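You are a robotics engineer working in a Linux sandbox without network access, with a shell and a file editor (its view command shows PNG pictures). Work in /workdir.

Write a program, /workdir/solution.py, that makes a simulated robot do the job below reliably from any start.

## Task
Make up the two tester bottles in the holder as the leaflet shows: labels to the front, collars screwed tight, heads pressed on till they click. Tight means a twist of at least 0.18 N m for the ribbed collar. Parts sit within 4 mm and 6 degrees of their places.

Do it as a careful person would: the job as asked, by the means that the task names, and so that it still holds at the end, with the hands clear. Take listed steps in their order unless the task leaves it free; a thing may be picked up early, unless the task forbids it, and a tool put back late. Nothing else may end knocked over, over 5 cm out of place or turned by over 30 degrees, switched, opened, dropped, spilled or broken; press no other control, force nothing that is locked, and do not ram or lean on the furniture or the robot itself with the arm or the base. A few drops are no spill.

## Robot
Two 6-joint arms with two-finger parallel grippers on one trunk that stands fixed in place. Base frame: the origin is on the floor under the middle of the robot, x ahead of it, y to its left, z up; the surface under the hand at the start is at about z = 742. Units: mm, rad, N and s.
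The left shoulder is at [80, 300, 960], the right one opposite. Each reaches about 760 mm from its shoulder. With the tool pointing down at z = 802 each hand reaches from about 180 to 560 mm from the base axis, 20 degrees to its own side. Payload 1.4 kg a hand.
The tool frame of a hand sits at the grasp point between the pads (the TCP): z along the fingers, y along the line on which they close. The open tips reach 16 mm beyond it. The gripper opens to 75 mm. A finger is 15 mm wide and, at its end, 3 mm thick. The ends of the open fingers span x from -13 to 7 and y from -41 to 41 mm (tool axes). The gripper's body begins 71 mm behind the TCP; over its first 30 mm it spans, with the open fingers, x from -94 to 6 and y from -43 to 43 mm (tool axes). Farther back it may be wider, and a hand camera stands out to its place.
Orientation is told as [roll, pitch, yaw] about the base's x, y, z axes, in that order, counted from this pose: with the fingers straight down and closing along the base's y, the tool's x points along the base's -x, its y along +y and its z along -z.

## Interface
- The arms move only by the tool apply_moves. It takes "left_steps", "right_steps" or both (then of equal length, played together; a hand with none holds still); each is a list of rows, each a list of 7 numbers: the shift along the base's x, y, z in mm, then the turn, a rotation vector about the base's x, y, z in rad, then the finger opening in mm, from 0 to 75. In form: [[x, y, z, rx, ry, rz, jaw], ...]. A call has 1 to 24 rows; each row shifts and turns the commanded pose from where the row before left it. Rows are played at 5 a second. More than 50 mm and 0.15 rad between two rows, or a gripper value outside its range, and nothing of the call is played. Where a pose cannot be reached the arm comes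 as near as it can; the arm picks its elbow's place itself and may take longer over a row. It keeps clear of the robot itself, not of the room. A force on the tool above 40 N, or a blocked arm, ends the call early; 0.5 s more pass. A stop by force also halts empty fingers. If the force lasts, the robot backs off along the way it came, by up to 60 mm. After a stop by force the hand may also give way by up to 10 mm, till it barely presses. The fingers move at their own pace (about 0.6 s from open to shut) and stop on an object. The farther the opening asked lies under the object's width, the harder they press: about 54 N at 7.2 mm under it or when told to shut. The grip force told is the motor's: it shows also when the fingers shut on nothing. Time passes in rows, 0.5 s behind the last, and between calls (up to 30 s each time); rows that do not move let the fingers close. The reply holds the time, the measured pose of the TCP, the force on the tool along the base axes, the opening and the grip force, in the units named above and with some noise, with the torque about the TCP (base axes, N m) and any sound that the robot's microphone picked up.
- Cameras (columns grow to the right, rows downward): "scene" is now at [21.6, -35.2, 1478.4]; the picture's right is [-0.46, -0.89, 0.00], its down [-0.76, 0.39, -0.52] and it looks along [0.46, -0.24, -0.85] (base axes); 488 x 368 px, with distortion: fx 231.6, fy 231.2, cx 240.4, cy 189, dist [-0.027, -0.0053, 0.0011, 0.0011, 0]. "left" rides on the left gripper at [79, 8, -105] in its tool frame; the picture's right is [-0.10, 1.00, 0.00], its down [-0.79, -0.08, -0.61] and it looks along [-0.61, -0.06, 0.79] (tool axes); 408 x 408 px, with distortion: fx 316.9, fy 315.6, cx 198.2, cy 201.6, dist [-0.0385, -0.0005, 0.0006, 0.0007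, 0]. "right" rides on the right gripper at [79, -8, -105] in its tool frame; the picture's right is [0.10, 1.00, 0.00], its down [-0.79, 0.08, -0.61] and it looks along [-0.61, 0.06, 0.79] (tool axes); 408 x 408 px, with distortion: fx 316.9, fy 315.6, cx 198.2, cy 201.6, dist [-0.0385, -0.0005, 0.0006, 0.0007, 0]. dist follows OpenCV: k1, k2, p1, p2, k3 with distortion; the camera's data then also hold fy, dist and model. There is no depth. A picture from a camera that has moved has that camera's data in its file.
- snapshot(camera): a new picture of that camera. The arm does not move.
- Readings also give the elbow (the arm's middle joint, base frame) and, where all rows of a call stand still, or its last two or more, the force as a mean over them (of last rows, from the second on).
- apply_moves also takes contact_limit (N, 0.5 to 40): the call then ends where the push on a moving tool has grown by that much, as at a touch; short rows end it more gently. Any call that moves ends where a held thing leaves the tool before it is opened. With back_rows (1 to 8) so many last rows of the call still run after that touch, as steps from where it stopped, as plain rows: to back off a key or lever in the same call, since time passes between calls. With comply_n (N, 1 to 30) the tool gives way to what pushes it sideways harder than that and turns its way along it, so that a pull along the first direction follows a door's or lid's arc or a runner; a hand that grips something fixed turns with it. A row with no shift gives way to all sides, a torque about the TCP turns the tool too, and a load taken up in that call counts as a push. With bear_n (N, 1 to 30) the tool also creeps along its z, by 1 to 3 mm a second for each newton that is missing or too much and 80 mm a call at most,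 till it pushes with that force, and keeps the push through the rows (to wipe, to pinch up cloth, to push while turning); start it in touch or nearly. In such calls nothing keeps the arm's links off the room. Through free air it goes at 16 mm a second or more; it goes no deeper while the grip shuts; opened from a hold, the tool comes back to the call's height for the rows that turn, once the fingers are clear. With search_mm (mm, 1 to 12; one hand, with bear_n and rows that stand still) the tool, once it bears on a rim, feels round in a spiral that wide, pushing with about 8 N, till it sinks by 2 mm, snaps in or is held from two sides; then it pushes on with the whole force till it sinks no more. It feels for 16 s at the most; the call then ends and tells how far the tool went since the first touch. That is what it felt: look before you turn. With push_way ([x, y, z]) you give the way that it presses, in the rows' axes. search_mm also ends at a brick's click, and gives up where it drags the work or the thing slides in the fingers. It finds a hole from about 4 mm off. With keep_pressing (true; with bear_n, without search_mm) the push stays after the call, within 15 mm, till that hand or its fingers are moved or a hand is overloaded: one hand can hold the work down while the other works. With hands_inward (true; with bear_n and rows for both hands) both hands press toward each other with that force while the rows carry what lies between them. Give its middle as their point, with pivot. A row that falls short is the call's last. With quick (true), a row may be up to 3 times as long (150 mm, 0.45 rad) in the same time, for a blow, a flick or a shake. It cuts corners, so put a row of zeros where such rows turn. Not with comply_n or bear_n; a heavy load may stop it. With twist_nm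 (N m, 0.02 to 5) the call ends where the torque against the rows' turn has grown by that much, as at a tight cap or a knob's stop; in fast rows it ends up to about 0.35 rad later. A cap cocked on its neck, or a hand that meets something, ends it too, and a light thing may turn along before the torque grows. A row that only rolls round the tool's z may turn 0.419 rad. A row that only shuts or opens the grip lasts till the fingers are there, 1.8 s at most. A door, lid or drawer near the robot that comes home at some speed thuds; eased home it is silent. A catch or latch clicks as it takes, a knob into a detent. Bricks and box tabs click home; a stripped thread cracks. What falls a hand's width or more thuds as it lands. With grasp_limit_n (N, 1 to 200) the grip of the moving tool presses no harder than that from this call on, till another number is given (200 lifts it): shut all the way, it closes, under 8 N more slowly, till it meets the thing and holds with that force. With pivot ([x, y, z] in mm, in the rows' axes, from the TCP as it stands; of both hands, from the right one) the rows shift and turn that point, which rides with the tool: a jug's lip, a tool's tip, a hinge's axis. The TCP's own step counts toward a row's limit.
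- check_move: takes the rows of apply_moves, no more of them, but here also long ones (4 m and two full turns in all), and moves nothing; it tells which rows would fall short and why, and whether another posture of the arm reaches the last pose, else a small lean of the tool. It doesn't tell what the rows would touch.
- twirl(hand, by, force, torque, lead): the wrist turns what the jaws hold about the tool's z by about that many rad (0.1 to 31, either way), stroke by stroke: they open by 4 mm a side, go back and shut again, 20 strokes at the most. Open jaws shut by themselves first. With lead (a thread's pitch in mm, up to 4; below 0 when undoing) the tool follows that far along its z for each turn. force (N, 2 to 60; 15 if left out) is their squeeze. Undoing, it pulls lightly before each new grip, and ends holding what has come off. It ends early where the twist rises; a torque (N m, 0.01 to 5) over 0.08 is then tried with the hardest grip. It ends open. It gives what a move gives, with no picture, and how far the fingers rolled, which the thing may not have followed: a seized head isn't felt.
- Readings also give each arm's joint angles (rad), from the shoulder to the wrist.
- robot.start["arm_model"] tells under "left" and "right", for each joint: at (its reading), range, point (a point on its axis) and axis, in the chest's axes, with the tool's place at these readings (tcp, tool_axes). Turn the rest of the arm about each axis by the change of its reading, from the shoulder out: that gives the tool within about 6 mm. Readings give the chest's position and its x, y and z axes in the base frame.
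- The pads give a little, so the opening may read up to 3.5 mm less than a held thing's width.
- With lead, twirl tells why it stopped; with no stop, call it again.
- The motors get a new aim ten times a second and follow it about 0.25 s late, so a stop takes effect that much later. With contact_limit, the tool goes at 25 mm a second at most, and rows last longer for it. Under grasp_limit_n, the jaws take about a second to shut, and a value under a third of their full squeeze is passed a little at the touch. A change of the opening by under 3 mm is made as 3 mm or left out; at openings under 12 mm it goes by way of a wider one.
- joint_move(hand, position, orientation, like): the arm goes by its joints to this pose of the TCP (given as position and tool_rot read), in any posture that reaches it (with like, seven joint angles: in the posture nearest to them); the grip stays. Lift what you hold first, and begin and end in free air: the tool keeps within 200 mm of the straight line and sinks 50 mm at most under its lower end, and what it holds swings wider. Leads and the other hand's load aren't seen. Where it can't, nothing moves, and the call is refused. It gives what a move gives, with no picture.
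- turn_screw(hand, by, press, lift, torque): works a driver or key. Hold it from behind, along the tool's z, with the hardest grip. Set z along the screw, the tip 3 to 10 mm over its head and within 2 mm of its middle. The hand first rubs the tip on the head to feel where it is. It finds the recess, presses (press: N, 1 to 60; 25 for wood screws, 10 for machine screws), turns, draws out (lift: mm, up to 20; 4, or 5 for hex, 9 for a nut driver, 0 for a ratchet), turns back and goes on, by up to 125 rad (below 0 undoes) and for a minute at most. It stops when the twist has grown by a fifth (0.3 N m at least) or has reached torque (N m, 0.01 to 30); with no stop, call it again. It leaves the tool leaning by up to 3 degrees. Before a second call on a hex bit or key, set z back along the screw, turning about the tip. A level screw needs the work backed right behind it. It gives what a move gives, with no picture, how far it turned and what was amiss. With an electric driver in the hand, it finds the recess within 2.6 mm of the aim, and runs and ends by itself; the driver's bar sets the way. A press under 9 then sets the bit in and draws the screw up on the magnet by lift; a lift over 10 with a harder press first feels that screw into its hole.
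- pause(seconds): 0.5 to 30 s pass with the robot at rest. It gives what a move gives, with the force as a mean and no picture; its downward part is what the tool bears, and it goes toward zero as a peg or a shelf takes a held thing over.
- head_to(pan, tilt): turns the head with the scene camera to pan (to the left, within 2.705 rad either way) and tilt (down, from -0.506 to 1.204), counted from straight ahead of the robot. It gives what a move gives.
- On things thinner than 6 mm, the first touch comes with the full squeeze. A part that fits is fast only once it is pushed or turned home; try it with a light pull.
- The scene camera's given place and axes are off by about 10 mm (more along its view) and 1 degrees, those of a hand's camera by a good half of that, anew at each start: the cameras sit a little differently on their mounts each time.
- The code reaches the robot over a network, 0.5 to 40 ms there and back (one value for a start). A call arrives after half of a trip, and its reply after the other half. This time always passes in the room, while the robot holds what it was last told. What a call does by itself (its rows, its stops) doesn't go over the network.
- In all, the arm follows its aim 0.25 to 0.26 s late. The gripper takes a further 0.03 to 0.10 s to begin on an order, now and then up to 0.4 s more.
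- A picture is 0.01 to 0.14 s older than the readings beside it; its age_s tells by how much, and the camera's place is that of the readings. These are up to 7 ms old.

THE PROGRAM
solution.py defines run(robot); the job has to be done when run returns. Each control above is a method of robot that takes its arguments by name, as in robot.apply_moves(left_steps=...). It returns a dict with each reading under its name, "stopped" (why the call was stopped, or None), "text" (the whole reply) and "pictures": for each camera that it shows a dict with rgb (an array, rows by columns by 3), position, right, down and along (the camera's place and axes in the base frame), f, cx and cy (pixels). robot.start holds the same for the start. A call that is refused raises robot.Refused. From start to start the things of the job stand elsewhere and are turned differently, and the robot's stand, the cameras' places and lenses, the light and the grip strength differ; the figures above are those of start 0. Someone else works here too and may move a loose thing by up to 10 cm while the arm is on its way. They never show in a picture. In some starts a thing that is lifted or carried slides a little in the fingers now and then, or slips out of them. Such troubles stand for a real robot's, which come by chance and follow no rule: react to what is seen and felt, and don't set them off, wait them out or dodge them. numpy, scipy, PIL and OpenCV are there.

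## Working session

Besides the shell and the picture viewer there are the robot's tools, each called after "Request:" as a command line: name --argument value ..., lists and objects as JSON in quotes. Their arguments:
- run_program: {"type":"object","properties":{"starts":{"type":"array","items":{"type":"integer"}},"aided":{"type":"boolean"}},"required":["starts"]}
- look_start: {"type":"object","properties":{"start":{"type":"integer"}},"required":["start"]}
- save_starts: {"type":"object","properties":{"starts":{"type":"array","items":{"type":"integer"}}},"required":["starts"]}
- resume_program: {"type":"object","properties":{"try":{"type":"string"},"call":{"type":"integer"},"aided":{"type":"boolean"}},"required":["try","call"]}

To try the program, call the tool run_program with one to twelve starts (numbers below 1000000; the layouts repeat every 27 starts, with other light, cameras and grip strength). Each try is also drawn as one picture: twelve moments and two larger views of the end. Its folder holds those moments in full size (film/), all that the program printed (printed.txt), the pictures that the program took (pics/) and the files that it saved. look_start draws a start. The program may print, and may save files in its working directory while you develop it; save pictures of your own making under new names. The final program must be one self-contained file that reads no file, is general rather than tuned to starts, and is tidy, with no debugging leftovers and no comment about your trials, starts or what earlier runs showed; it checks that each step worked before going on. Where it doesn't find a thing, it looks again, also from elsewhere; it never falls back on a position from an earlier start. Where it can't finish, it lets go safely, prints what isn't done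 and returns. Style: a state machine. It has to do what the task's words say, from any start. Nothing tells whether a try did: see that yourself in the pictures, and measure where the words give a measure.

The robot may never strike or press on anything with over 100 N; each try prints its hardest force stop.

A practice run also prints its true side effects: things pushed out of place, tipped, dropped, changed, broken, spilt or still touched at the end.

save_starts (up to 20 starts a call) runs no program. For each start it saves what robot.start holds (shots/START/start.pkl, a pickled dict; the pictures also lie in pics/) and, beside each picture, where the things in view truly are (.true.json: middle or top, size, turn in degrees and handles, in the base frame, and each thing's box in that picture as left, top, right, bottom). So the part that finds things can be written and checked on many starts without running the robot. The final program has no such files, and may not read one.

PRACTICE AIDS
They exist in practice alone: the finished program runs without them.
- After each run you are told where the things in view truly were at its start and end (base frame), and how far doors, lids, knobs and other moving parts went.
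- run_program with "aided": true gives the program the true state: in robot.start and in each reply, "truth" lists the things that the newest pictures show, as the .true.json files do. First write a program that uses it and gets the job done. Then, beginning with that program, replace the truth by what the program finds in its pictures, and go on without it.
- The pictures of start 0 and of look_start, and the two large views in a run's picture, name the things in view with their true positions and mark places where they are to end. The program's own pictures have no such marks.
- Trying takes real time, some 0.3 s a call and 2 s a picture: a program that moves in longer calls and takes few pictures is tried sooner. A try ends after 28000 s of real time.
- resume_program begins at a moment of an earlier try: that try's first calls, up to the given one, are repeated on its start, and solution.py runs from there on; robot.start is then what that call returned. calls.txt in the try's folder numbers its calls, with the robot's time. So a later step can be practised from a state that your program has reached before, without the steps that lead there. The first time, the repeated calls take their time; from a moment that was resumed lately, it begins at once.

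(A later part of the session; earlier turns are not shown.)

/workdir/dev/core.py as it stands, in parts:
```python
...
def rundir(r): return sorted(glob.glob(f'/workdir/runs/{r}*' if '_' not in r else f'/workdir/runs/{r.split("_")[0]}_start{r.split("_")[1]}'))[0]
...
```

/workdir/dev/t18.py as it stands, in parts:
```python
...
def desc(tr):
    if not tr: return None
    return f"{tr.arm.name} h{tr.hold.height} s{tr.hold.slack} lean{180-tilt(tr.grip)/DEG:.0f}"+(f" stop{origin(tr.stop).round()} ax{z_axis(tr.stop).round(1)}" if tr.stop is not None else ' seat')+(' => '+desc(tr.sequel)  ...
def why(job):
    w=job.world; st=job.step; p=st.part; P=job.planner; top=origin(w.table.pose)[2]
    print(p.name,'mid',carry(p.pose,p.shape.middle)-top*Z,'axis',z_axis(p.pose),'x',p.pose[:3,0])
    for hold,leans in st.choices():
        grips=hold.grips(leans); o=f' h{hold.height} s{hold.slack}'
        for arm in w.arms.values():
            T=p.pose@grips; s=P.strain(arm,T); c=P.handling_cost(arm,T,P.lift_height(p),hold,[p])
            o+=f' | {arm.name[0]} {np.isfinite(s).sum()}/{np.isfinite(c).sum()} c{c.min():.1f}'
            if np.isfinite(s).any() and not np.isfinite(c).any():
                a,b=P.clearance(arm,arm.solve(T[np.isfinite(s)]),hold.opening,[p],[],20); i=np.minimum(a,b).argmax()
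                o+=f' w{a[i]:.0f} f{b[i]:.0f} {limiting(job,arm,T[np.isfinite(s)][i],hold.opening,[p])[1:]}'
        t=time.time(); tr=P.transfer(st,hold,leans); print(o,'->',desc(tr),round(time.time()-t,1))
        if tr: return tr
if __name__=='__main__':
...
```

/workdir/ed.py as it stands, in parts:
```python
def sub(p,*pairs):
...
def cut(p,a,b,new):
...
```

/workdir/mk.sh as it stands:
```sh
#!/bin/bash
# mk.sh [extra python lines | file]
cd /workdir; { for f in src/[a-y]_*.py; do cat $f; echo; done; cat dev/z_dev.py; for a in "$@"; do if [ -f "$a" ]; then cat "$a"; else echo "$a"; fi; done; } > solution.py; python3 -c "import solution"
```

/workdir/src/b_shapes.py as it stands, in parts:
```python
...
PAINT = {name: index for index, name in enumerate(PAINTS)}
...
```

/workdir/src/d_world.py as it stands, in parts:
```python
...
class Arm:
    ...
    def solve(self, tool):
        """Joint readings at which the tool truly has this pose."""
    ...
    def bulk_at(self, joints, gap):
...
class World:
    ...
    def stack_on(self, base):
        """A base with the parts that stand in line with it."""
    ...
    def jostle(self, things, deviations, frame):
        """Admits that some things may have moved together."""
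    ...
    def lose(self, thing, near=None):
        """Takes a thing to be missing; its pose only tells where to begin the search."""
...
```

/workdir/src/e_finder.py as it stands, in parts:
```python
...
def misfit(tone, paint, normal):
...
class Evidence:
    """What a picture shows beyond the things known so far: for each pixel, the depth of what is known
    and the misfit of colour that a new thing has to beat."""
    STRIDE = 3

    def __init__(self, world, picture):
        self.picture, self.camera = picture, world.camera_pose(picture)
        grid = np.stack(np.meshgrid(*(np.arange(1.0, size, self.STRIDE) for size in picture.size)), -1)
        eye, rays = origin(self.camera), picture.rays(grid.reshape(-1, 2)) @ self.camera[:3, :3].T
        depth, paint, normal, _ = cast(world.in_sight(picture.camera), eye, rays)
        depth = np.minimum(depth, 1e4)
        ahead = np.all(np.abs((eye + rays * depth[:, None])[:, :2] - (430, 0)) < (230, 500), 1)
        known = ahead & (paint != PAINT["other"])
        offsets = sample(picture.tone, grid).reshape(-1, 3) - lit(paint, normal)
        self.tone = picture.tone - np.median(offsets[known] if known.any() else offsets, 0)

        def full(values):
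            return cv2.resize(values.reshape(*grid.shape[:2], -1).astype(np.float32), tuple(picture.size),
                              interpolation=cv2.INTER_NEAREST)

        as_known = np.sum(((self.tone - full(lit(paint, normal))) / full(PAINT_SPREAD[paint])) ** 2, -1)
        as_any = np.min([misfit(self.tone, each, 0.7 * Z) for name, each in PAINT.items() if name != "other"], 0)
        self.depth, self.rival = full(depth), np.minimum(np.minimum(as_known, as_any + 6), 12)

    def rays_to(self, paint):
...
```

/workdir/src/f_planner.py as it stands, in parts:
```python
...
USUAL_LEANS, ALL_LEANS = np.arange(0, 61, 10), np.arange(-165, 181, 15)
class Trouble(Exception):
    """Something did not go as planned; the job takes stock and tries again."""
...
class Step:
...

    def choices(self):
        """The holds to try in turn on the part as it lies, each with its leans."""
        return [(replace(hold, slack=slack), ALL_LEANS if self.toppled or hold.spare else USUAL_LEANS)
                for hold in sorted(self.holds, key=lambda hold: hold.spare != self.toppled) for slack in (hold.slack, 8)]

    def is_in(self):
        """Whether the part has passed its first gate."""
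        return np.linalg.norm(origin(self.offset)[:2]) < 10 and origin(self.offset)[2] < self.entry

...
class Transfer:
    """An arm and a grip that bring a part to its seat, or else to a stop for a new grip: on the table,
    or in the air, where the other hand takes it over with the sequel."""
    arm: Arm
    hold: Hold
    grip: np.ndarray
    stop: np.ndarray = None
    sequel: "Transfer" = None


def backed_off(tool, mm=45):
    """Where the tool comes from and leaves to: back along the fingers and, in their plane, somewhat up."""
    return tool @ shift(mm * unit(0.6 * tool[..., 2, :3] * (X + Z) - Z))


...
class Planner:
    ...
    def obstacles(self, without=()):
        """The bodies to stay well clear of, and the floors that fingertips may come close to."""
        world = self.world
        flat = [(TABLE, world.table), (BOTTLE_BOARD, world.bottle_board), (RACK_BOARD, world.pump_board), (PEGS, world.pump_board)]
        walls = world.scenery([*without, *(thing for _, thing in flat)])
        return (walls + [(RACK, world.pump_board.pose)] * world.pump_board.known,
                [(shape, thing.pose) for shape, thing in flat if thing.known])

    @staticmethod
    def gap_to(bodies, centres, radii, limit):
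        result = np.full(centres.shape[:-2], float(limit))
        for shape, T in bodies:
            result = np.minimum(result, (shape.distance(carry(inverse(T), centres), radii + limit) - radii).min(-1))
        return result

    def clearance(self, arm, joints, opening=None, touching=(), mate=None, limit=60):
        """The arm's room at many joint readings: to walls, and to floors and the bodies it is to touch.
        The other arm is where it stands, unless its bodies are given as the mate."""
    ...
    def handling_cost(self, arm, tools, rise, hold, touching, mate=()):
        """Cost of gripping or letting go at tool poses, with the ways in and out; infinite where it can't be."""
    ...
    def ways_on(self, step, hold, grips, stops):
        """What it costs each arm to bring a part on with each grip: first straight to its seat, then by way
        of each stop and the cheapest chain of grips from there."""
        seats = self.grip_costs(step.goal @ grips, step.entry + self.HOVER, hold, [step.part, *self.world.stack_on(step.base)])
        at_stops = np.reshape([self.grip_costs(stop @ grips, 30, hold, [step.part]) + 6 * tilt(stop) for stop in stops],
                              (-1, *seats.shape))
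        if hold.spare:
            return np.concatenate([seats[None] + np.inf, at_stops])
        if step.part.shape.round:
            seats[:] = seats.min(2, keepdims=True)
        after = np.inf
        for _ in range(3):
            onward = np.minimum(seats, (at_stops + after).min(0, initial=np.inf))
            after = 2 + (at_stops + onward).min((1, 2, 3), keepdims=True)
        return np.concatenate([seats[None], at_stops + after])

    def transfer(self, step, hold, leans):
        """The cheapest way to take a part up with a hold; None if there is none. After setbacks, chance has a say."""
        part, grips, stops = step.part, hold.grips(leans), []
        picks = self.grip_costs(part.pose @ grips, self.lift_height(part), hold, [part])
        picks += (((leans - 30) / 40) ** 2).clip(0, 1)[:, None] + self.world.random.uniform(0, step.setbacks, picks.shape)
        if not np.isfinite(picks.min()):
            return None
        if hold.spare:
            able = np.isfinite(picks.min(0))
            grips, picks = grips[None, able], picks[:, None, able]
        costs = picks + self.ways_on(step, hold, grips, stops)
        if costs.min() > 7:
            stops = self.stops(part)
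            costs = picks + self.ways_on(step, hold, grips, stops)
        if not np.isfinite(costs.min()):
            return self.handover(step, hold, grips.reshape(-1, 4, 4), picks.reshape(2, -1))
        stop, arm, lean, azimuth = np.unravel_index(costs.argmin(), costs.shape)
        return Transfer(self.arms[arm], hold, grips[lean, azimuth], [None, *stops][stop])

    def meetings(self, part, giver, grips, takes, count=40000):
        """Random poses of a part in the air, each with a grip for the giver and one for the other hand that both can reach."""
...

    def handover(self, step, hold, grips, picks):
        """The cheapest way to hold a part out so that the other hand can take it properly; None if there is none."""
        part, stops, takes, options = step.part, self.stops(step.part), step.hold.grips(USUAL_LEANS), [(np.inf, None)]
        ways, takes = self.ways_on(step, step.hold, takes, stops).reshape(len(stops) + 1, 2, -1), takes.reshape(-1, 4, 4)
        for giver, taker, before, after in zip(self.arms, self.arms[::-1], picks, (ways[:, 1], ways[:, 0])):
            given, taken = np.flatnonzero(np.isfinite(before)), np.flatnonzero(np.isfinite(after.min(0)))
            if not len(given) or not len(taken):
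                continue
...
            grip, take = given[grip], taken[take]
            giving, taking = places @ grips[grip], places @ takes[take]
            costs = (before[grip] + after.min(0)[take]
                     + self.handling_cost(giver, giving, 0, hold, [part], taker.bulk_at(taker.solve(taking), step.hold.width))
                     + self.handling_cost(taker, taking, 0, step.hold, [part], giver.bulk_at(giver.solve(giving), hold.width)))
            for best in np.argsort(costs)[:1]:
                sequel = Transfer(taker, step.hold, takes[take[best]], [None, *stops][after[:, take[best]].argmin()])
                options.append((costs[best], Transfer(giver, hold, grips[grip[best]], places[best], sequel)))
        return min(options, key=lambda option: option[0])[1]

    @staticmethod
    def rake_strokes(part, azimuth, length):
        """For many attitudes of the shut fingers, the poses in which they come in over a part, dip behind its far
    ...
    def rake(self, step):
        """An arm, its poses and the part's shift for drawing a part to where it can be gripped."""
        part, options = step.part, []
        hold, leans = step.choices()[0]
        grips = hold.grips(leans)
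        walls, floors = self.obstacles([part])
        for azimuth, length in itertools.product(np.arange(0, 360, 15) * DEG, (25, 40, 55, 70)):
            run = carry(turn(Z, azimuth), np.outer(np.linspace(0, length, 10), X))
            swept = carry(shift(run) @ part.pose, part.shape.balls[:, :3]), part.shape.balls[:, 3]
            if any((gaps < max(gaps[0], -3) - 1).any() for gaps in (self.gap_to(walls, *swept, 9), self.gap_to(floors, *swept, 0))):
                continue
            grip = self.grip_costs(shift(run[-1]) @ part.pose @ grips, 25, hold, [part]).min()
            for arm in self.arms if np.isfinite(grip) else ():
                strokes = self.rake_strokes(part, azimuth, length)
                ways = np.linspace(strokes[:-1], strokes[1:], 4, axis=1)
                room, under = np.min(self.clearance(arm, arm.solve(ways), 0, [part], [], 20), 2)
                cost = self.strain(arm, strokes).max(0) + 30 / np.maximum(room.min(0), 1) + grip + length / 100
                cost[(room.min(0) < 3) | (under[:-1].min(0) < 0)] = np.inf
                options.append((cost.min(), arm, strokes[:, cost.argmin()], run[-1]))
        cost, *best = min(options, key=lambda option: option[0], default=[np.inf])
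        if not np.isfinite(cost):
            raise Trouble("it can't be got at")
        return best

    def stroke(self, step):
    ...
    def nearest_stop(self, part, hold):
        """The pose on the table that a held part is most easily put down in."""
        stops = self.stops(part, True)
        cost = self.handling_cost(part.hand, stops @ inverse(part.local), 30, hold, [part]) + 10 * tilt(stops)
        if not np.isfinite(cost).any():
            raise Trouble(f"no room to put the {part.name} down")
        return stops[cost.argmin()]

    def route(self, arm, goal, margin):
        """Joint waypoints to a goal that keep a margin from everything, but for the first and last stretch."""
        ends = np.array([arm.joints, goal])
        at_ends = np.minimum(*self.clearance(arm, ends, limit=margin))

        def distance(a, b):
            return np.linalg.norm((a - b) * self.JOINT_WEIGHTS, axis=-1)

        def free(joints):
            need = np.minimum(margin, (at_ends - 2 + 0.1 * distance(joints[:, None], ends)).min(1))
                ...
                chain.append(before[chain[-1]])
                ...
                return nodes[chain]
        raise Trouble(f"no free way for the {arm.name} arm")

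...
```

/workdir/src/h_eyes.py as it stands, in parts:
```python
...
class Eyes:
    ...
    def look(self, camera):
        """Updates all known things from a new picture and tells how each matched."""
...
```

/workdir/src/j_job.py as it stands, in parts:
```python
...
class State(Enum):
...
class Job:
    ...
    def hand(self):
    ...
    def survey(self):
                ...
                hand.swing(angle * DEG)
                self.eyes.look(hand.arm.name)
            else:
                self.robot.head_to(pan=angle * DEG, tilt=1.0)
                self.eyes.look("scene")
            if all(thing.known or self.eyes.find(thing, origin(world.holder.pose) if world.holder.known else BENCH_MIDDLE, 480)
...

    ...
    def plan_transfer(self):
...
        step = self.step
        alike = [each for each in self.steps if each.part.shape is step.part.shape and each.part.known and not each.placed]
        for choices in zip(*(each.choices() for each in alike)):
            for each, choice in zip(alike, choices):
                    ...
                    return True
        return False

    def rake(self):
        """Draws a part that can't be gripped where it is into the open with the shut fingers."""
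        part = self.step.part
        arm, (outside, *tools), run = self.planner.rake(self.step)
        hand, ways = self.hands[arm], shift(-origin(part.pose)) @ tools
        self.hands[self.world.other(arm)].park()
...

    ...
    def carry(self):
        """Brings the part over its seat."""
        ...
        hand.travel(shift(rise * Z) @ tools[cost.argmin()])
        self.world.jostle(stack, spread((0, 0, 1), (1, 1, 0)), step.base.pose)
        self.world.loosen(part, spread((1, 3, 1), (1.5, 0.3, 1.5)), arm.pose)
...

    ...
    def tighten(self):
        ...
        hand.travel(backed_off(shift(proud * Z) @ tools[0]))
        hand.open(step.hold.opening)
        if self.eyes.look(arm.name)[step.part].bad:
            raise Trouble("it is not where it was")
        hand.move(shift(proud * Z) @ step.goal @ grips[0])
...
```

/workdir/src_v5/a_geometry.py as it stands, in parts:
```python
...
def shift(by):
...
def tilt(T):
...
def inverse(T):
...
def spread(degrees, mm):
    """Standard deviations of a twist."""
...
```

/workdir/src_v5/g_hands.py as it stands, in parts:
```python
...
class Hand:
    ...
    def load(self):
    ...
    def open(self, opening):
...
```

View /tmp/m.png

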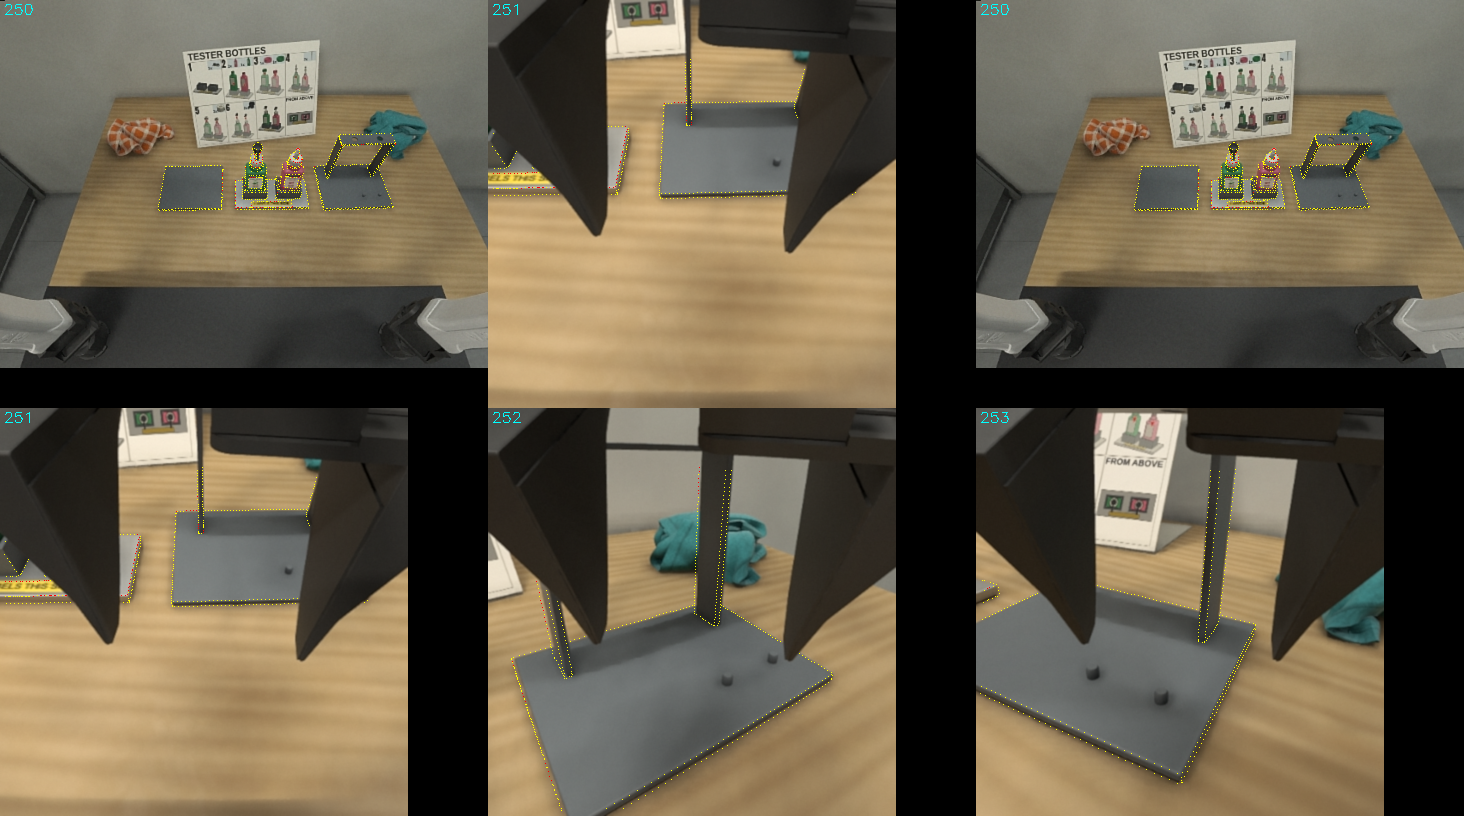

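```bash
cd /workdir && cat > /tmp/e.py <<'E'
from ed import *
F='src/f_planner.py'
cut(F,'    def choices(self):','    def is_in','''    def leans(self, hold):
        return ALL_LEANS if self.toppled or hold.spare else USUAL_LEANS

''')
sub(F,'''    stop: np.ndarray = None
    sequel: "Transfer" = None
''','''    stop: np.ndarray = None
    cost: float = 0.0
    sequel: "Transfer" = None


def cheapest(transfers):
    return min((each for each in transfers if each and np.isfinite(each.cost)), key=lambda each: each.cost, default=None)
''','''        hold, leans = step.choices()[0]
        grips = hold.grips(leans)
''','''        hold = step.holds[:2][-1] if step.toppled else step.hold
        grips = hold.grips(step.leans(hold))
''','''    def transfer(self, step, hold, leans):''','''    def transfer(self, step, hold):''',
'''        part, grips, stops = step.part, hold.grips(leans), []
''','''        part, leans, stops = step.part, step.leans(hold), []
        grips = hold.grips(leans)
''','''[None, *stops][stop])''','''[None, *stops][stop], costs.min())''',
'return np.concatenate([seats[None] + np.inf, at_stops])','return np.concatenate([seats[None] + np.inf, at_stops + 4])')
cut(F,'    def handover(self','    @staticmethod\n    def rake_strokes','''    def handover(self, step, hold, grips, picks):
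        """The cheapest way to hold a part out so that the other hand can take it properly; None if there is none."""
        part, stops, takes, options = step.part, self.stops(step.part), step.hold.grips(USUAL_LEANS), []
        ways, takes = self.ways_on(step, step.hold, takes, stops).reshape(len(stops) + 1, 2, -1), takes.reshape(-1, 4, 4)
        for first, second in [(0, 1), (1, 0)] * 2:
            giver, taker, before, after = self.arms[first], self.arms[second], picks[first], ways[:, second]
            given, taken = np.flatnonzero(np.isfinite(before)), np.flatnonzero(np.isfinite(after.min(0)))
            if not len(given) or not len(taken):
                continue
            places, grip, take = self.meetings(part, giver, grips[given], takes[taken])
            grip, take = given[grip], taken[take]
            giving, taking = places @ grips[grip], places @ takes[take]
            costs = (before[grip] + after.min(0)[take]
                     + self.handling_cost(giver, giving, 0, hold, [part], taker.bulk_at(taker.solve(taking), step.hold.width))
                     + self.handling_cost(taker, taking, 0, step.hold, [part], giver.bulk_at(giver.solve(giving), hold.width)))
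            for best in np.argsort(costs)[:1]:
                sequel = Transfer(taker, step.hold, takes[take[best]], [None, *stops][after[:, take[best]].argmin()])
                options.append(Transfer(giver, hold, grips[grip[best]], places[best], costs[best], sequel))
        return cheapest(options)

''')
cut(F,'        """The pose on the table that a held','        if not np.isfinite(cost).any():','''        """The pose on the table, or just over it, that a held part is most easily put down in."""
        stops = np.vstack([shift(height * Z) @ self.stops(part, True) for height in (0, 4, 10)])
        lowest = carry(stops, part.shape.corners)[..., 2].min(1)
        cost = self.handling_cost(part.hand, stops @ inverse(part.local), 30, hold, [part]) + 10 * tilt(stops) + lowest
''')
sub(F,'''        raise Trouble(f"no free way''','''        if margin > 8:
            return self.route(arm, goal, margin / 2)
        raise Trouble(f"no free way''','''but for the first and last stretch."""''','''but for the first and last stretch;
        if need be, a narrower one."""''')
J='src/j_job.py'
cut(J,'        for choices in zip(','        return False\n\n    def rake','''        for spares, slack, each in itertools.product((False, True), (16, 8), alike):
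            self.transfer = cheapest(self.planner.transfer(replace(step, part=each.part), replace(hold, slack=slack))
                                     for hold in step.holds if (hold.spare or each.toppled) == spares)
            if self.transfer:
                step.part, each.part = each.part, step.part
                return True
''')
sub(J,'"""Finds a grip. Of two parts that are alike, the other may go first."""','''"""Finds a grip, if need be with a narrow opening or a spare hold. Of two parts that are alike,
        the other may go first."""''',
'''        part = self.step.part
        arm, (outside, *tools), run = self.planner.rake(self.step)
''','''        part, stroke = self.step.part, self.planner.rake(self.step)
        if not stroke:
            self.world.lose(part)
            raise Trouble("it can't be got at")
        arm, (outside, *tools), run = stroke
''',
'''        self.eyes.look(hand.arm.name)
        return State.CHOOSE

    def let_go''','''        if not self.eyes.look(hand.arm.name)[part].good or self.step.setbacks > 1:
            self.world.lose(part)
        return State.CHOOSE

    def let_go''',
'self.world.jostle(stack, spread((0, 0, 1), (1, 1, 0)), step.base.pose)','self.world.jostle(stack, (1 + step.setbacks) * spread((0, 0, 1), (1, 1, 0)), step.base.pose)',
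'''        hand.open(step.hold.opening)
        if self.eyes.look(arm.name)[step.part].bad:''','''        hand.open(step.hold.opening)
        world.jostle(world.stack_on(step.base), step.setbacks * spread(0.5, (1, 1, 0)), step.base.pose)
        if self.eyes.look(arm.name)[step.part].bad:''')
sub(F,'''        if not np.isfinite(cost):
            raise Trouble("it can't be got at")
        return best
''','''        return best if np.isfinite(cost) else None
''','to where it can be gripped."""','to where it can be gripped; None if it can\'t be."""')
sub('src/e_finder.py','''        self.depth, self.rival = full(depth), np.minimum(np.minimum(as_known, as_any + 6), 12)
''','''        paper = (full(paint) == PAINT["other"]) & (misfit(self.tone, PAINT["white"], 0.7 * Z) < 12)
        self.depth, self.rival = full(depth), np.minimum(np.minimum(as_known, as_any + 6), 12) * ~paper
''','has to beat."""','has to beat. White at the back is the leaflet\'s paper."""')
E
PYTHONPATH=. python3 /tmp/e.py && ./mk.sh && cd dev && sed -i 's/for hold,leans in st.choices():/for hold,leans in [(h,st.leans(h)) for h in st.holds]:/; s/P.transfer(st,hold,leans)/P.transfer(st,hold)/; s/^        if tr: return tr//; s/lean{180-tilt(tr.grip)\/DEG:.0f}/lean{180-tilt(tr.grip)\/DEG:.0f} C{tr.cost:.1f}/' t18.py && cat > t23.py <<'E'
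from t18 import *
for a in sys.argv[1:]:
    r,c=a.split(':'); job=load(f'{rundir(r)}/st/c{c}_PICK.job',None); L['job']=job; print(a,end=' '); why(job)
E
python3 t23.py 036_66:193 036_67:601 > /tmp/a.txt & python3 t23.py 036_70:777 036_69:928 036_64:500 | cut -c1-220; wait; cut -c1-220 /tmp/a.txt
```

```text
036_70:777 head mid [ 334.76 -322.59   18.76] axis [-0.02  0.02 -1.  ] x [ 0.89 -0.45 -0.03]
 h16 s16.0 | l 10/0 cinf w20 f-24 ('cam', 'trunk') | r 34/0 cinf w20 f-5 ('fing', 'post') -> None 0.1
 h14.5 s16.0 | l 5/0 cinf w20 f-20 ('cam', 'ho') | r 29/7 c2.5 -> right h14.5 s16.0 lean150 C25.6 stop[ 354.    8. 1079.] ax[-0.2  1.   0.1] => left h16 s16.0 lean30 C0.0 seat 9.1
 h3 s16.0 | l 30/0 cinf w-1 f-8 ('cam', 'trunk') | r 200/61 c0.7 -> right h3 s16.0 lean165 C7.4 stop[ 370.   33. 1075.] ax[ 0.5  0.9 -0.1] => left h16 s16.0 lean40 C0.0 seat 9.5
036_69:928 head mid [376.58 424.56   9.69] axis [-0.02 -0.03 -1.  ] x [ 0.6   0.8  -0.04]
 h16 s16.0 | l 41/0 cinf w20 f-6 ('cam', 'back') | r 0/0 cinf -> None 0.1
 h14.5 s16.0 | l 30/9 c2.9 | r 0/0 cinf -> left h14.5 s16.0 lean180 C20.8 stop[ 343.  -31. 1110.] ax[ 0.6 -0.8 -0.1] => right h16 s16.0 lean40 C0.0 seat 9.4
 h3 s16.0 | l 192/126 c0.6 | r 0/0 cinf -> left h3 s16.0 lean165 C5.9 stop[ 295.    8. 1063.] ax[ 0.5 -0.8 -0.3] => right h16 s16.0 lean60 C0.0 seat 9.6
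036_64:500 collar mid [523.42 -40.24  17.21] axis [ 0.01  0.   -1.  ] x [0.59 0.81 0.01]
 h13 s16.0 | l 66/0 cinf w-1 f-5 ('palm', 'post') | r 121/0 cinf w-1 f-5 ('palm', 'post') -> None 0.2
 h10 s16.0 | l 66/0 cinf w-0 f1 ('fing', 'post') | r 119/0 cinf w5 f1 ('fing', 'post') -> None 0.2
036_66:193 pump mid [646.5  159.06   9.53] axis [-0.07  1.    0.06] x [ 0.   -0.06  1.  ]
 h166 s16.0 | l 113/0 cinf w10 f-1 ('link', 'back') | r 0/0 cinf -> None 0.1
 h128 s16.0 | l 107/2 c4.6 | r 0/0 cinf -> left h128 s16.0 lean75 C9.2 stop[428.  96. 972.] ax[-0.9 -0.3  0.4] => right h166 s16.0 lean60 C0.0 seat 2.7
 h95 s16.0 | l 108/3 c3.4 | r 6/0 cinf w-10 f-12 ('link', 'ho') -> left h95 s16.0 lean90 C7.5 stop[261. 108. 947.] ax[ 0.2 -0.4  0.9] => right h166 s16.0 lean60 C0.0 seat 2.6
 h55 s16.0 | l 111/0 cinf w4 f-1 ('link', 'back') | r 25/0 cinf w-10 f-6 ('fore', 'bar') -> None 0.2
 h15 s16.0 | l 109/0 cinf w11 f-4 ('link', 'back') | r 45/0 cinf w-7 f-8 ('palm', 'post') -> None 0.2
036_67:601 head mid [ 368.9  -362.75   11.01] axis [ 0.02 -0.01 -1.  ] x [-0.94  0.35 -0.02]
 h16 s16.0 | l 0/0 cinf | r 31/0 cinf w18 f-4 ('fing', 'he1') -> None 0.0
 h14.5 s16.0 | l 2/0 cinf w20 f-64 ('fore', 'trunk') | r 30/16 c0.8 -> right h14.5 s16.0 lean165 C18.4 stop[ 331.   34. 1048.] ax[ 0.2  1.  -0.2] => left h16 s16.0 lean40 C0.0 stop[320.  13. 745.] ax[-0.  0.  1.] 9.3
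 h3 s16.0 | l 12/0 cinf w20 f-59 ('fore', 'trunk') | r 199/125 c0.6 -> right h3 s16.0 lean165 C5.7 stop[ 285.   11. 1082.] ax[ 0.7  0.6 -0.4] => left h16 s16.0 lean50 C0.0 seat 9.6
```

```bash
cd /workdir && ./mk.sh dev/e16.py 'SALT=1; DROP_STEPS=[[0,1,2,3,4],[1,2,3,4,5,8],[4,5,8,9],[7,8,9]]'
```

```text
(no output)
```

Request:
run_program --starts '[73,74,75,76,77,78,79,80,81,82]' --aided true

```text
start 73: the program ran to its end; ended at 900 s after 446 calls; force stops 0; side effects: none; picture: runs/037_start73/film.png
truly, at the start (base frame, mm): green bottle middle [556.0, 198.0, 822.0], turned -176.0 degrees; green neck ring middle [630.0, 236.0, 740.0], turned -33.0 degrees; pump middle [624.0, -189.0, 847.0], turned -84.0 degrees; pink bottle middle [549.0, 349.0, 822.0], turned 33.0 degrees; pink neck ring middle [436.0, 238.0, 748.0], turned 25.0 degrees; pump middle [632.0, -259.0, 847.0], turned -84.0 degrees; ribbed collar middle [532.0, -156.0, 752.0], turned -84.0 degrees; pump head middle [530.0, -259.0, 753.0], turned -84.0 degrees; ribbed collar middle [538.0, -208.0, 752.0], turned -84.0 degrees; pump head middle [543.0, -313.0, 753.0], turned 59.0 degrees; bottle board middle [505.0, 266.0, 738.0], turned -79.0 degrees
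truly, at the end (base frame, mm): green bottle middle [517.0, 69.0, 826.0], turned -81.0 degrees; green neck ring middle [518.0, 69.0, 880.0], turned -55.0 degrees; pump middle [615.0, -49.0, 746.0], turned 4.0 degrees; pink bottle middle [531.0, -31.0, 826.0], turned -82.0 degrees; pink neck ring middle [530.0, -31.0, 880.0], turned -7.0 degrees; pump middle [518.0, 68.0, 851.0], turned -61.0 degrees; ribbed collar middle [532.0, -156.0, 752.0], turned -84.0 degrees; pump head middle [530.0, -259.0, 753.0], turned -84.0 degrees; ribbed collar middle [538.0, -208.0, 752.0], turned -84.0 degrees; pump head middle [543.0, -313.0, 753.0], turned 59.0 degrees
pump for the green bottle: the right arm stopped in row 1: the held thing left the tool
pump for the pink bottle: it can't be got at
pump for the pink bottle: it is not where it was
pump for the pink bottle: it can't be got at
pump for the pink bottle: it can't be got at
pump for the pink bottle: it can't be got at
pump for the pink bottle: it can't be got at
pump for the pink bottle: it can't be got at
pump for the pink bottle: it can't be got at
pump for the pink bottle: it can't be got at
Not done: pump for the pink bottle; collar for the green bottle; collar for the pink bottle; head for the green bottle; head for the pink bottle

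start 74: the program ran to its end; ended at 2112 s after 873 calls; force stops 0; side effects: none; picture: runs/037_start74/film.png
truly, at the start (base frame, mm): green bottle middle [544.0, 141.0, 831.0], turned -131.0 degrees; green neck ring middle [455.0, 270.0, 757.0], turned -120.0 degrees; pump middle [477.0, -270.0, 856.0], turned -100.0 degrees; pink bottle middle [575.0, 247.0, 831.0], turned -159.0 degrees; pink neck ring middle [429.0, 165.0, 757.0], turned -174.0 degrees; pump middle [465.0, -339.0, 856.0], turned -100.0 degrees; ribbed collar middle [398.0, -212.0, 761.0], turned -100.0 degrees; pump head middle [367.0, -310.0, 762.0], turned -100.0 degrees; ribbed collar middle [389.0, -263.0, 761.0], turned -100.0 degrees; pump head middle [358.0, -360.0, 762.0], turned -100.0 degrees; pump board middle [424.0, -296.0, 827.0], turned -100.0 degrees; bottle holder middle [440.0, -40.0, 769.0], turned -100.0 degrees; bottle board middle [513.0, 209.0, 747.0], turned -97.0 degrees
truly, at the end (base frame, mm): green bottle middle [453.0, 8.0, 835.0], turned -100.0 degrees; green neck ring middle [453.0, 9.0, 889.0], turned -153.0 degrees; pump middle [512.0, -86.0, 752.0], turned -24.0 degrees; pink bottle middle [436.0, -89.0, 835.0], turned -100.0 degrees; pink neck ring middle [436.0, -90.0, 889.0], turned 156.0 degrees; pump middle [453.0, 9.0, 860.0], turned -36.0 degrees; ribbed collar middle [398.0, -212.0, 761.0], turned -100.0 degrees; pump head middle [367.0, -310.0, 762.0], turned -100.0 degrees; ribbed collar middle [389.0, -263.0, 761.0], turned -100.0 degrees; pump head middle [358.0, -360.0, 762.0], turned -100.0 degrees; pump board middle [424.0, -296.0, 827.0], turned -100.0 degrees
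pump for the green bottle: the right arm stopped in row 1: the held thing left the tool
pump for the pink bottle: it is not where it was
pump for the pink bottle: it is not where it was
pump for the pink bottle: it is not where it was
pump for the pink bottle: it is not where it was
pump for the pink bottle: it is not where it was
pump for the pink bottle: it is not where it was
pump for the pink bottle: it is not where it was
pump for the pink bottle: it is not where it was
pump for the pink bottle: it is not where it was
Not done: pump for the pink bottle; collar for the green bottle; collar for the pink bottle; head for the green bottle; head for the pink bottle

start 75: the program ran to its end; ended at 3710 s after 1484 calls; force stops 0; side effects: none; picture: runs/037_start75/film.png
truly, at the start (base frame, mm): green bottle middle [493.0, 298.0, 832.0], turned -87.0 degrees; green neck ring middle [423.0, 402.0, 758.0], turned -33.0 degrees; pump middle [522.0, -116.0, 857.0], turned -87.0 degrees; pink bottle middle [493.0, 437.0, 832.0], turned -120.0 degrees; pink neck ring middle [419.0, 274.0, 758.0], turned 61.0 degrees; pump middle [526.0, -186.0, 857.0], turned -87.0 degrees; ribbed collar middle [432.0, -78.0, 762.0], turned -87.0 degrees; pump head middle [424.0, -180.0, 763.0], turned -87.0 degrees; ribbed collar middle [435.0, -130.0, 762.0], turned -87.0 degrees; pump head middle [427.0, -230.0, 763.0], turned -87.0 degrees; pump board middle [476.0, -154.0, 828.0], turned -87.0 degrees; bottle holder middle [433.0, 99.0, 770.0], turned -87.0 degrees; teal t-shirt middle [706.0, -352.0, 772.0], its own corners (two of the hem, then the upper outer ends) [[770.0, -367.0, 746.0], [737.0, -281.0, 746.0], [705.0, -256.0, 746.0], [754.0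, -432.0, 746.0]], the middle of its top edge [605.0, -336.0, 746.0], 20% lying open; bottle board middle [451.0, 346.0, 748.0], turned -87.0 degrees
truly, at the end (base frame, mm): green bottle middle [435.0, 149.0, 836.0], turned -88.0 degrees; green neck ring middle [436.0, 150.0, 890.0], turned -75.0 degrees; pump middle [660.0, 0.0, 753.0], turned 157.0 degrees; pink bottle middle [441.0, 49.0, 836.0], turned -87.0 degrees; pink neck ring middle [441.0, 49.0, 890.0], turned 24.0 degrees; pump middle [436.0, 149.0, 861.0], turned -57.0 degrees; ribbed collar middle [432.0, -78.0, 762.0], turned -87.0 degrees; pump head middle [424.0, -180.0, 763.0], turned -87.0 degrees; ribbed collar middle [435.0, -130.0, 762.0], turned -87.0 degrees; pump head middle [427.0, -230.0, 763.0], turned -87.0 degrees; bottle board middle [451.0, 346.0, 748.0], turned -87.0 degrees
pump for the green bottle: the right arm stopped in row 1: the held thing left the tool
pump for the green bottle: it is nowhere to be seen
pump for the green bottle: it is nowhere to be seen
pump for the pink bottle: it can't be got at
pump for the pink bottle: it can't be got at
pump for the pink bottle: it can't be got at
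pump for the pink bottle: it is nowhere to be seen
pump for the pink bottle: it can't be got at
pump for the pink bottle: it can't be got at
pump for the pink bottle: it is nowhere to be seen
pump for the pink bottle: it can't be got at
pump for the pink bottle: it is nowhere to be seen
Not done: pump for the pink bottle; collar for the green bottle; collar for the pink bottle; head for the green bottle; head for the pink bottle

start 76: the program ran to its end; ended at 913 s after 365 calls; force stops 0; side effects: tester bottle2 is still touched; picture: runs/037_start76/film.png
truly, at the start (base frame, mm): green bottle middle [564.0, 50.0, 835.0], turned 164.0 degrees; green neck ring middle [482.0, 172.0, 760.0], turned 70.0 degrees; pump middle [500.0, -355.0, 860.0], turned -103.0 degrees; pink bottle middle [587.0, 137.0, 835.0], turned 137.0 degrees; pink neck ring middle [480.0, 114.0, 761.0], turned 163.0 degrees; pump middle [485.0, -423.0, 860.0], turned -103.0 degrees; ribbed collar middle [426.0, -260.0, 764.0], turned -138.0 degrees; pump head middle [389.0, -390.0, 766.0], turned -103.0 degrees; ribbed collar middle [412.0, -344.0, 765.0], turned -103.0 degrees; pump head middle [378.0, -439.0, 766.0], turned -103.0 degrees; pump board middle [446.0, -378.0, 831.0], turned -103.0 degrees; bottle board middle [556.0, 109.0, 751.0], turned -103.0 degrees
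truly, at the end (base frame, mm): green bottle middle [489.0, -75.0, 839.0], turned -104.0 degrees; green neck ring middle [482.0, 172.0, 760.0], turned 70.0 degrees; pump middle [500.0, -355.0, 860.0], turned -103.0 degrees; pink bottle middle [274.0, -560.0, 1058.0], turned -51.0 degrees; pink neck ring middle [475.0, 116.0, 762.0], turned 161.0 degrees; pump middle [485.0, -423.0, 860.0], turned -103.0 degrees; ribbed collar middle [426.0, -260.0, 764.0], turned -138.0 degrees; pump head middle [389.0, -390.0, 766.0], turned -103.0 degrees; ribbed collar middle [412.0, -344.0, 765.0], turned -103.0 degrees; pump head middle [378.0, -439.0, 766.0], turned -103.0 degrees; pump board middle [446.0, -378.0, 831.0], turned -103.0 degrees
green bottle for the holder: the right arm stopped in row 1: the held thing left the tool
pink bottle for the holder: the right arm stopped in row 1: the held thing left the tool
pink bottle for the holder: the fingers missed it
pink bottle for the holder: the fingers missed it
pink bottle for the holder: the fingers missed it
pink bottle for the holder: the fingers missed it
pink bottle for the holder: the fingers missed it
pink bottle for the holder: the fingers missed it
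pink bottle for the holder: the fingers missed it
pink bottle for the holder: the fingers missed it
Not done: pink bottle for the holder; green ring for the green bottle; pink ring for the pink bottle; pump for the green bottle; pump for the pink bottle; collar for the green bottle; collar for the pink bottle; head for the green bottle; head for the pink bottle

start 77: the program ran to its end; ended at 1538 s after 877 calls; force stops 0; side effects: none; picture: runs/037_start77/film.png
truly, at the start (base frame, mm): green bottle middle [450.0, 308.0, 822.0], turned -84.0 degrees; green neck ring middle [322.0, 435.0, 746.0], turned 70.0 degrees; pump middle [563.0, -79.0, 847.0], turned -77.0 degrees; pink bottle middle [422.0, 446.0, 822.0], turned 119.0 degrees; pink neck ring middle [433.0, 367.0, 748.0], turned 4.0 degrees; pump middle [578.0, -147.0, 847.0], turned -77.0 degrees; ribbed collar middle [468.0, -56.0, 752.0], turned -77.0 degrees; pump head middle [478.0, -159.0, 753.0], turned -77.0 degrees; ribbed collar middle [479.0, -107.0, 752.0], turned -77.0 degrees; pump head middle [489.0, -208.0, 753.0], turned -77.0 degrees; pump board middle [524.0, -124.0, 818.0], turned -77.0 degrees; bottle board middle [405.0, 354.0, 738.0], turned -84.0 degrees; teal t-shirt middle [785.0, -279.0, 762.0], its own corners (two of the hem, then the upper outer ends) [[850.0, -283.0, 736.0], [803.0, -204.0, 736.0], [767.0, -185.0, 735.0], [846.0, -350.0, 735.0]], the middle of its top edge [683.0, -281.0, 736.0], 20% lying open; bottle holder middle [439.0, 118.0, 760.0], turned -77.0 degrees; orange towel middle [568.0, 614.0, 761.0], its own corners [[641.0, 509.0, 736.0], [523.0, 613.0, 738.0], [600.0, 662.0, 772.0], [620.0, 546.0, 777.0]], 17% lying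 open
truly, at the end (base frame, mm): green bottle middle [432.0, 169.0, 826.0], turned -77.0 degrees; green neck ring middle [431.0, 168.0, 880.0], turned -36.0 degrees; pump middle [455.0, 70.0, 851.0], turned 103.0 degrees; pink bottle middle [454.0, 70.0, 826.0], turned -77.0 degrees; pink neck ring middle [453.0, 70.0, 880.0], turned -36.0 degrees; pump middle [432.0, 168.0, 851.0], turned -25.0 degrees; ribbed collar middle [454.0, 70.0, 901.0], turned -108.0 degrees; pump head middle [442.0, 67.0, 945.0], turned -79.0 degrees; ribbed collar middle [432.0, 169.0, 901.0], turned -55.0 degrees; pump head middle [420.0, 166.0, 945.0], turned -79.0 degrees; bottle board middle [405.0, 354.0, 738.0], turned -84.0 degrees; orange towel middle [568.0, 614.0, 761.0], its own corners [[641.0, 509.0, 736.0], [523.0, 613.0, 738.0], [600.0, 662.0, 772.0], [620.0, 546.0, 777.0]], 17% lying open
pump for the green bottle: the right arm stopped in row 1: the held thing left the tool
pump for the pink bottle: the left arm stopped in row 1: the held thing left the tool
head for the green bottle: the left arm stopped in row 1: the held thing left the tool
head for the green bottle: its nozzle points another way than it seemed
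head for the pink bottle: the left arm stopped in row 1: the held thing left the tool
head for the pink bottle: the fingers missed it
Both testers are made up.

start 78: the program ran to its end; ended at 1667 s after 874 calls; force stops 0; side effects: none; picture: runs/037_start78/film.png
truly, at the start (base frame, mm): green bottle middle [496.0, 183.0, 835.0], turned -110.0 degrees; green neck ring middle [453.0, 244.0, 761.0], turned 50.0 degrees; pump middle [582.0, -216.0, 860.0], turned -83.0 degrees; pink bottle middle [546.0, 286.0, 835.0], turned -157.0 degrees; pink neck ring middle [411.0, 186.0, 761.0], turned 27.0 degrees; pump middle [591.0, -285.0, 860.0], turned -83.0 degrees; ribbed collar middle [489.0, -184.0, 765.0], turned -83.0 degrees; pump head middle [490.0, -287.0, 766.0], turned -83.0 degrees; ribbed collar middle [496.0, -236.0, 765.0], turned -83.0 degrees; pump head middle [496.0, -337.0, 766.0], turned -83.0 degrees; bottle board middle [475.0, 243.0, 751.0], turned -110.0 degrees; bottle holder middle [477.0, -8.0, 773.0], turned -83.0 degrees
truly, at the end (base frame, mm): green bottle middle [475.0, 43.0, 839.0], turned -83.0 degrees; green neck ring middle [474.0, 43.0, 893.0], turned 13.0 degrees; pump middle [487.0, -57.0, 864.0], turned 46.0 degrees; pink bottle middle [488.0, -57.0, 839.0], turned -84.0 degrees; pink neck ring middle [489.0, -56.0, 893.0], turned 25.0 degrees; ribbed collar middle [475.0, 43.0, 914.0], turned -105.0 degrees; pump head middle [336.0, 3.0, 755.0], turned -85.0 degrees; ribbed collar middle [488.0, -57.0, 914.0], turned -13.0 degrees; pump head middle [462.0, 42.0, 958.0], turned -85.0 degrees
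pump for the green bottle: the right arm stopped in row 1: the held thing left the tool
head for the green bottle: the right arm stopped in row 1: the held thing left the tool
head for the pink bottle: its nozzle points another way than it seemed
head for the pink bottle: its nozzle points another way than it seemed
head for the pink bottle: the right arm stopped in row 1: the held thing left the tool
head for the pink bottle: it can't be got at
head for the pink bottle: it can't be got at
head for the pink bottle: it can't be got at
head for the pink bottle: it can't be got at
head for the pink bottle: it can't be got at
head for the pink bottle: it can't be got at
Not done: head for the pink bottle

start 79: the program ran to its end; ended at 662 s after 386 calls; force stops 0; side effects: none; picture: runs/037_start79/film.png
truly, at the start (base frame, mm): green bottle middle [534.0, 226.0, 820.0], turned 3.0 degrees; green neck ring middle [501.0, 359.0, 746.0], turned 104.0 degrees; pump middle [594.0, -184.0, 845.0], turned -89.0 degrees; pink bottle middle [560.0, 326.0, 820.0], turned -96.0 degrees; pink neck ring middle [454.0, 242.0, 746.0], turned 26.0 degrees; pump middle [595.0, -254.0, 845.0], turned -89.0 degrees; ribbed collar middle [505.0, -142.0, 750.0], turned -89.0 degrees; pump head middle [494.0, -244.0, 751.0], turned -89.0 degrees; ribbed collar middle [506.0, -194.0, 750.0], turned -89.0 degrees; pump head middle [494.0, -294.0, 751.0], turned -89.0 degrees; bottle board middle [514.0, 281.0, 736.0], turned -96.0 degrees
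truly, at the end (base frame, mm): green bottle middle [517.0, 86.0, 824.0], turned -89.0 degrees; green neck ring middle [516.0, 86.0, 878.0], turned 9.0 degrees; pump middle [587.0, 62.0, 741.0], turned -12.0 degrees; pink bottle middle [519.0, -14.0, 824.0], turned -90.0 degrees; pink neck ring middle [519.0, -13.0, 878.0], turned -19.0 degrees; pump middle [516.0, 87.0, 849.0], turned -20.0 degrees; ribbed collar middle [505.0, -142.0, 750.0], turned -89.0 degrees; pump head middle [494.0, -244.0, 751.0], turned -89.0 degrees; ribbed collar middle [506.0, -194.0, 750.0], turned -89.0 degrees; pump head middle [494.0, -294.0, 751.0], turned -89.0 degrees
pink ring for the pink bottle: it is not where it was
pump for the green bottle: the right arm stopped in row 1: the held thing left the tool
pump for the pink bottle: it can't be got at
pump for the pink bottle: it can't be got at
pump for the pink bottle: it can't be got at
pump for the pink bottle: it can't be got at
pump for the pink bottle: it can't be got at
pump for the pink bottle: it can't be got at
pump for the pink bottle: it can't be got at
pump for the pink bottle: it can't be got at
pump for the pink bottle: it can't be got at
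Not done: pump for the pink bottle; collar for the green bottle; collar for the pink bottle; head for the green bottle; head for the pink bottle

start 80: the program ran to its end; ended at 3391 s after 1393 calls; force stops 0; side effects: none; picture: runs/037_start80/film.png
truly, at the start (base frame, mm): green bottle middle [552.0, 47.0, 823.0], turned -104.0 degrees; green neck ring middle [444.0, 165.0, 745.0], turned 83.0 degrees; pink bottle middle [581.0, 157.0, 823.0], turned -33.0 degrees; pink neck ring middle [458.0, 94.0, 749.0], turned -171.0 degrees; pump middle [442.0, -425.0, 848.0], turned -104.0 degrees; ribbed collar middle [369.0, -274.0, 753.0], turned 1.0 degrees; pump head middle [346.0, -390.0, 754.0], turned -104.0 degrees; ribbed collar middle [371.0, -345.0, 753.0], turned -104.0 degrees; pump head middle [332.0, -460.0, 754.0], turned 61.0 degrees; pump board middle [404.0, -380.0, 819.0], turned -104.0 degrees; bottle holder middle [437.0, -125.0, 761.0], turned -104.0 degrees; bottle board middle [525.0, 105.0, 739.0], turned -104.0 degrees
truly, at the end (base frame, mm): green bottle middle [454.0, -77.0, 827.0], turned -104.0 degrees; green neck ring middle [454.0, -77.0, 881.0], turned 63.0 degrees; pump middle [496.0, -139.0, 750.0], turned 65.0 degrees; pink bottle middle [429.0, -175.0, 827.0], turned -104.0 degrees; pink neck ring middle [428.0, -175.0, 881.0], turned 168.0 degrees; pump middle [455.0, -77.0, 852.0], turned -38.0 degrees; ribbed collar middle [369.0, -274.0, 753.0], turned 1.0 degrees; pump head middle [346.0, -390.0, 754.0], turned -104.0 degrees; ribbed collar middle [371.0, -345.0, 753.0], turned -104.0 degrees; pump head middle [332.0, -460.0, 754.0], turned 61.0 degrees; pump board middle [404.0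, -380.0, 819.0], turned -104.0 degrees; teal t-shirt middle [566.0, -636.0, 763.0], its own corners (two of the hem, then the upper outer ends) [[623.0, -669.0, 736.0], [616.0, -577.0, 736.0], [594.0, -544.0, 736.0], [589.0, -727.0, 736.0]], the middle of its top edge [475.0, -591.0, 736.0], 20% lying open
pump for the green bottle: the right arm stopped in row 1: the held thing left the tool
pump for the pink bottle: the right arm stopped in row 1: the held thing left the tool
pump for the pink bottle: it is nowhere to be seen
pump for the pink bottle: it is nowhere to be seen
pump for the pink bottle: it is nowhere to be seen
pump for the pink bottle: it is nowhere to be seen
pump for the pink bottle: it is nowhere to be seen
pump for the pink bottle: it is nowhere to be seen
pump for the pink bottle: it is nowhere to be seen
pump for the pink bottle: it is nowhere to be seen
Not done: pump for the pink bottle; collar for the green bottle; collar for the pink bottle; head for the green bottle; head for the pink bottle

start 81: the program ran to its end; ended at 3828 s after 1563 calls; force stops 0; side effects: none; picture: runs/037_start81/film.png
truly, at the start (base frame, mm): green bottle middle [530.0, -23.0, 821.0], turned 27.0 degrees; green neck ring middle [397.0, 76.0, 743.0], turned -99.0 degrees; pump middle [417.0, -440.0, 846.0], turned -104.0 degrees; pink bottle middle [531.0, 63.0, 821.0], turned -104.0 degrees; pink neck ring middle [371.0, -28.0, 743.0], turned 112.0 degrees; pump middle [400.0, -508.0, 846.0], turned -104.0 degrees; ribbed collar middle [342.0, -377.0, 751.0], turned -104.0 degrees; pump head middle [305.0, -473.0, 752.0], turned -104.0 degrees; ribbed collar middle [329.0, -428.0, 751.0], turned -104.0 degrees; pump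 head middle [293.0, -522.0, 752.0], turned -104.0 degrees; pump board middle [362.0, -462.0, 817.0], turned -104.0 degrees; bottle holder middle [393.0, -207.0, 759.0], turned -104.0 degrees; bottle board middle [480.0, 23.0, 737.0], turned -104.0 degrees
truly, at the end (base frame, mm): green bottle middle [410.0, -160.0, 825.0], turned -104.0 degrees; green neck ring middle [410.0, -160.0, 879.0], turned -89.0 degrees; pump middle [444.0, -209.0, 748.0], turned 105.0 degrees; pink bottle middle [386.0, -257.0, 825.0], turned -105.0 degrees; pink neck ring middle [386.0, -257.0, 879.0], turned 123.0 degrees; pump middle [410.0, -160.0, 850.0], turned -78.0 degrees; ribbed collar middle [342.0, -377.0, 751.0], turned -104.0 degrees; pump head middle [305.0, -473.0, 752.0], turned -104.0 degrees; ribbed collar middle [329.0, -428.0, 751.0], turned -104.0 degrees; pump head middle [293.0, -522.0, 752.0], turned -104.0 degrees; pump board middle [362.0, -462.0, 817.0], turned -104.0 degrees; bottle holder middle [393.0, -207.0, 759.0], turned -104.0 degrees
pink bottle for the holder: the right arm stopped in row 1: the held thing left the tool
green ring for the green bottle: the right arm stopped in row 1: the held thing left the tool
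green ring for the green bottle: it is not where it was
pink ring for the pink bottle: the right arm stopped in row 1: the held thing left the tool
pump for the green bottle: the right arm stopped in row 1: the held thing left the tool
pump for the green bottle: it is nowhere to be seen
pump for the pink bottle: it can't be got at
pump for the pink bottle: it can't be got at
pump for the pink bottle: it can't be got at
pump for the pink bottle: it can't be got at
pump for the pink bottle: it can't be got at
pump for the pink bottle: it can't be got at
pump for the pink bottle: it can't be got at
pump for the pink bottle: it can't be got at
pump for the pink bottle: it is not where it was
Not done: pump for the pink bottle; collar for the green bottle; collar for the pink bottle; head for the green bottle; head for the pink bottle

start 82: the program ran to its end; ended at 1160 s after 728 calls; force stops 0; side effects: none; picture: runs/037_start82/film.png
truly, at the start (base frame, mm): green bottle middle [578.0, 166.0, 835.0], turned -107.0 degrees; green neck ring middle [472.0, 256.0, 759.0], turned -87.0 degrees; pump middle [498.0, -234.0, 860.0], turned -102.0 degrees; pink bottle middle [608.0, 261.0, 835.0], turned -107.0 degrees; pink neck ring middle [524.0, 217.0, 761.0], turned 19.0 degrees; pump middle [483.0, -303.0, 860.0], turned -102.0 degrees; ribbed collar middle [426.0, -142.0, 763.0], turned -21.0 degrees; pump head middle [387.0, -271.0, 766.0], turned -102.0 degrees; ribbed collar middle [410.0, -225.0, 765.0], turned -102.0 degrees; pump head middle [376.0, -320.0, 766.0], turned -102.0 degrees; bottle board middle [555.0, 225.0, 751.0], turned -107.0 degrees; pump board middle [443.0, -259.0, 831.0], turned -102.0 degrees; bottle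 holder middle [467.0, -3.0, 773.0], turned -102.0 degrees
truly, at the end (base frame, mm): green bottle middle [482.0, 46.0, 839.0], turned -102.0 degrees; green neck ring middle [481.0, 46.0, 893.0], turned -154.0 degrees; pump middle [462.0, -53.0, 864.0], turned -143.0 degrees; pink bottle middle [461.0, -53.0, 839.0], turned -102.0 degrees; pink neck ring middle [460.0, -53.0, 893.0], turned -13.0 degrees; pump middle [482.0, 45.0, 864.0], turned -82.0 degrees; ribbed collar middle [482.0, 46.0, 914.0], turned -79.0 degrees; pump head middle [470.0, 48.0, 958.0], turned -102.0 degrees; ribbed collar middle [461.0, -53.0, 914.0], turned -82.0 degrees; pump head middle [449.0, -50.0, 958.0], turned -104.0 degrees; pump board middle [443.0, -259.0, 831.0], turned -102.0 degrees
pink bottle for the holder: the left arm stopped in row 1: the held thing left the tool
green ring for the green bottle: the left arm stopped in row 1: the held thing left the tool
pink ring for the pink bottle: the left arm stopped in row 1: the held thing left the tool
pump for the green bottle: the right arm stopped in row 1: the held thing left the tool
pump for the pink bottle: the left arm stopped in row 1: the held thing left the tool
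head for the green bottle: the left arm stopped in row 1: the held thing left the tool
Both testers are made up.
```

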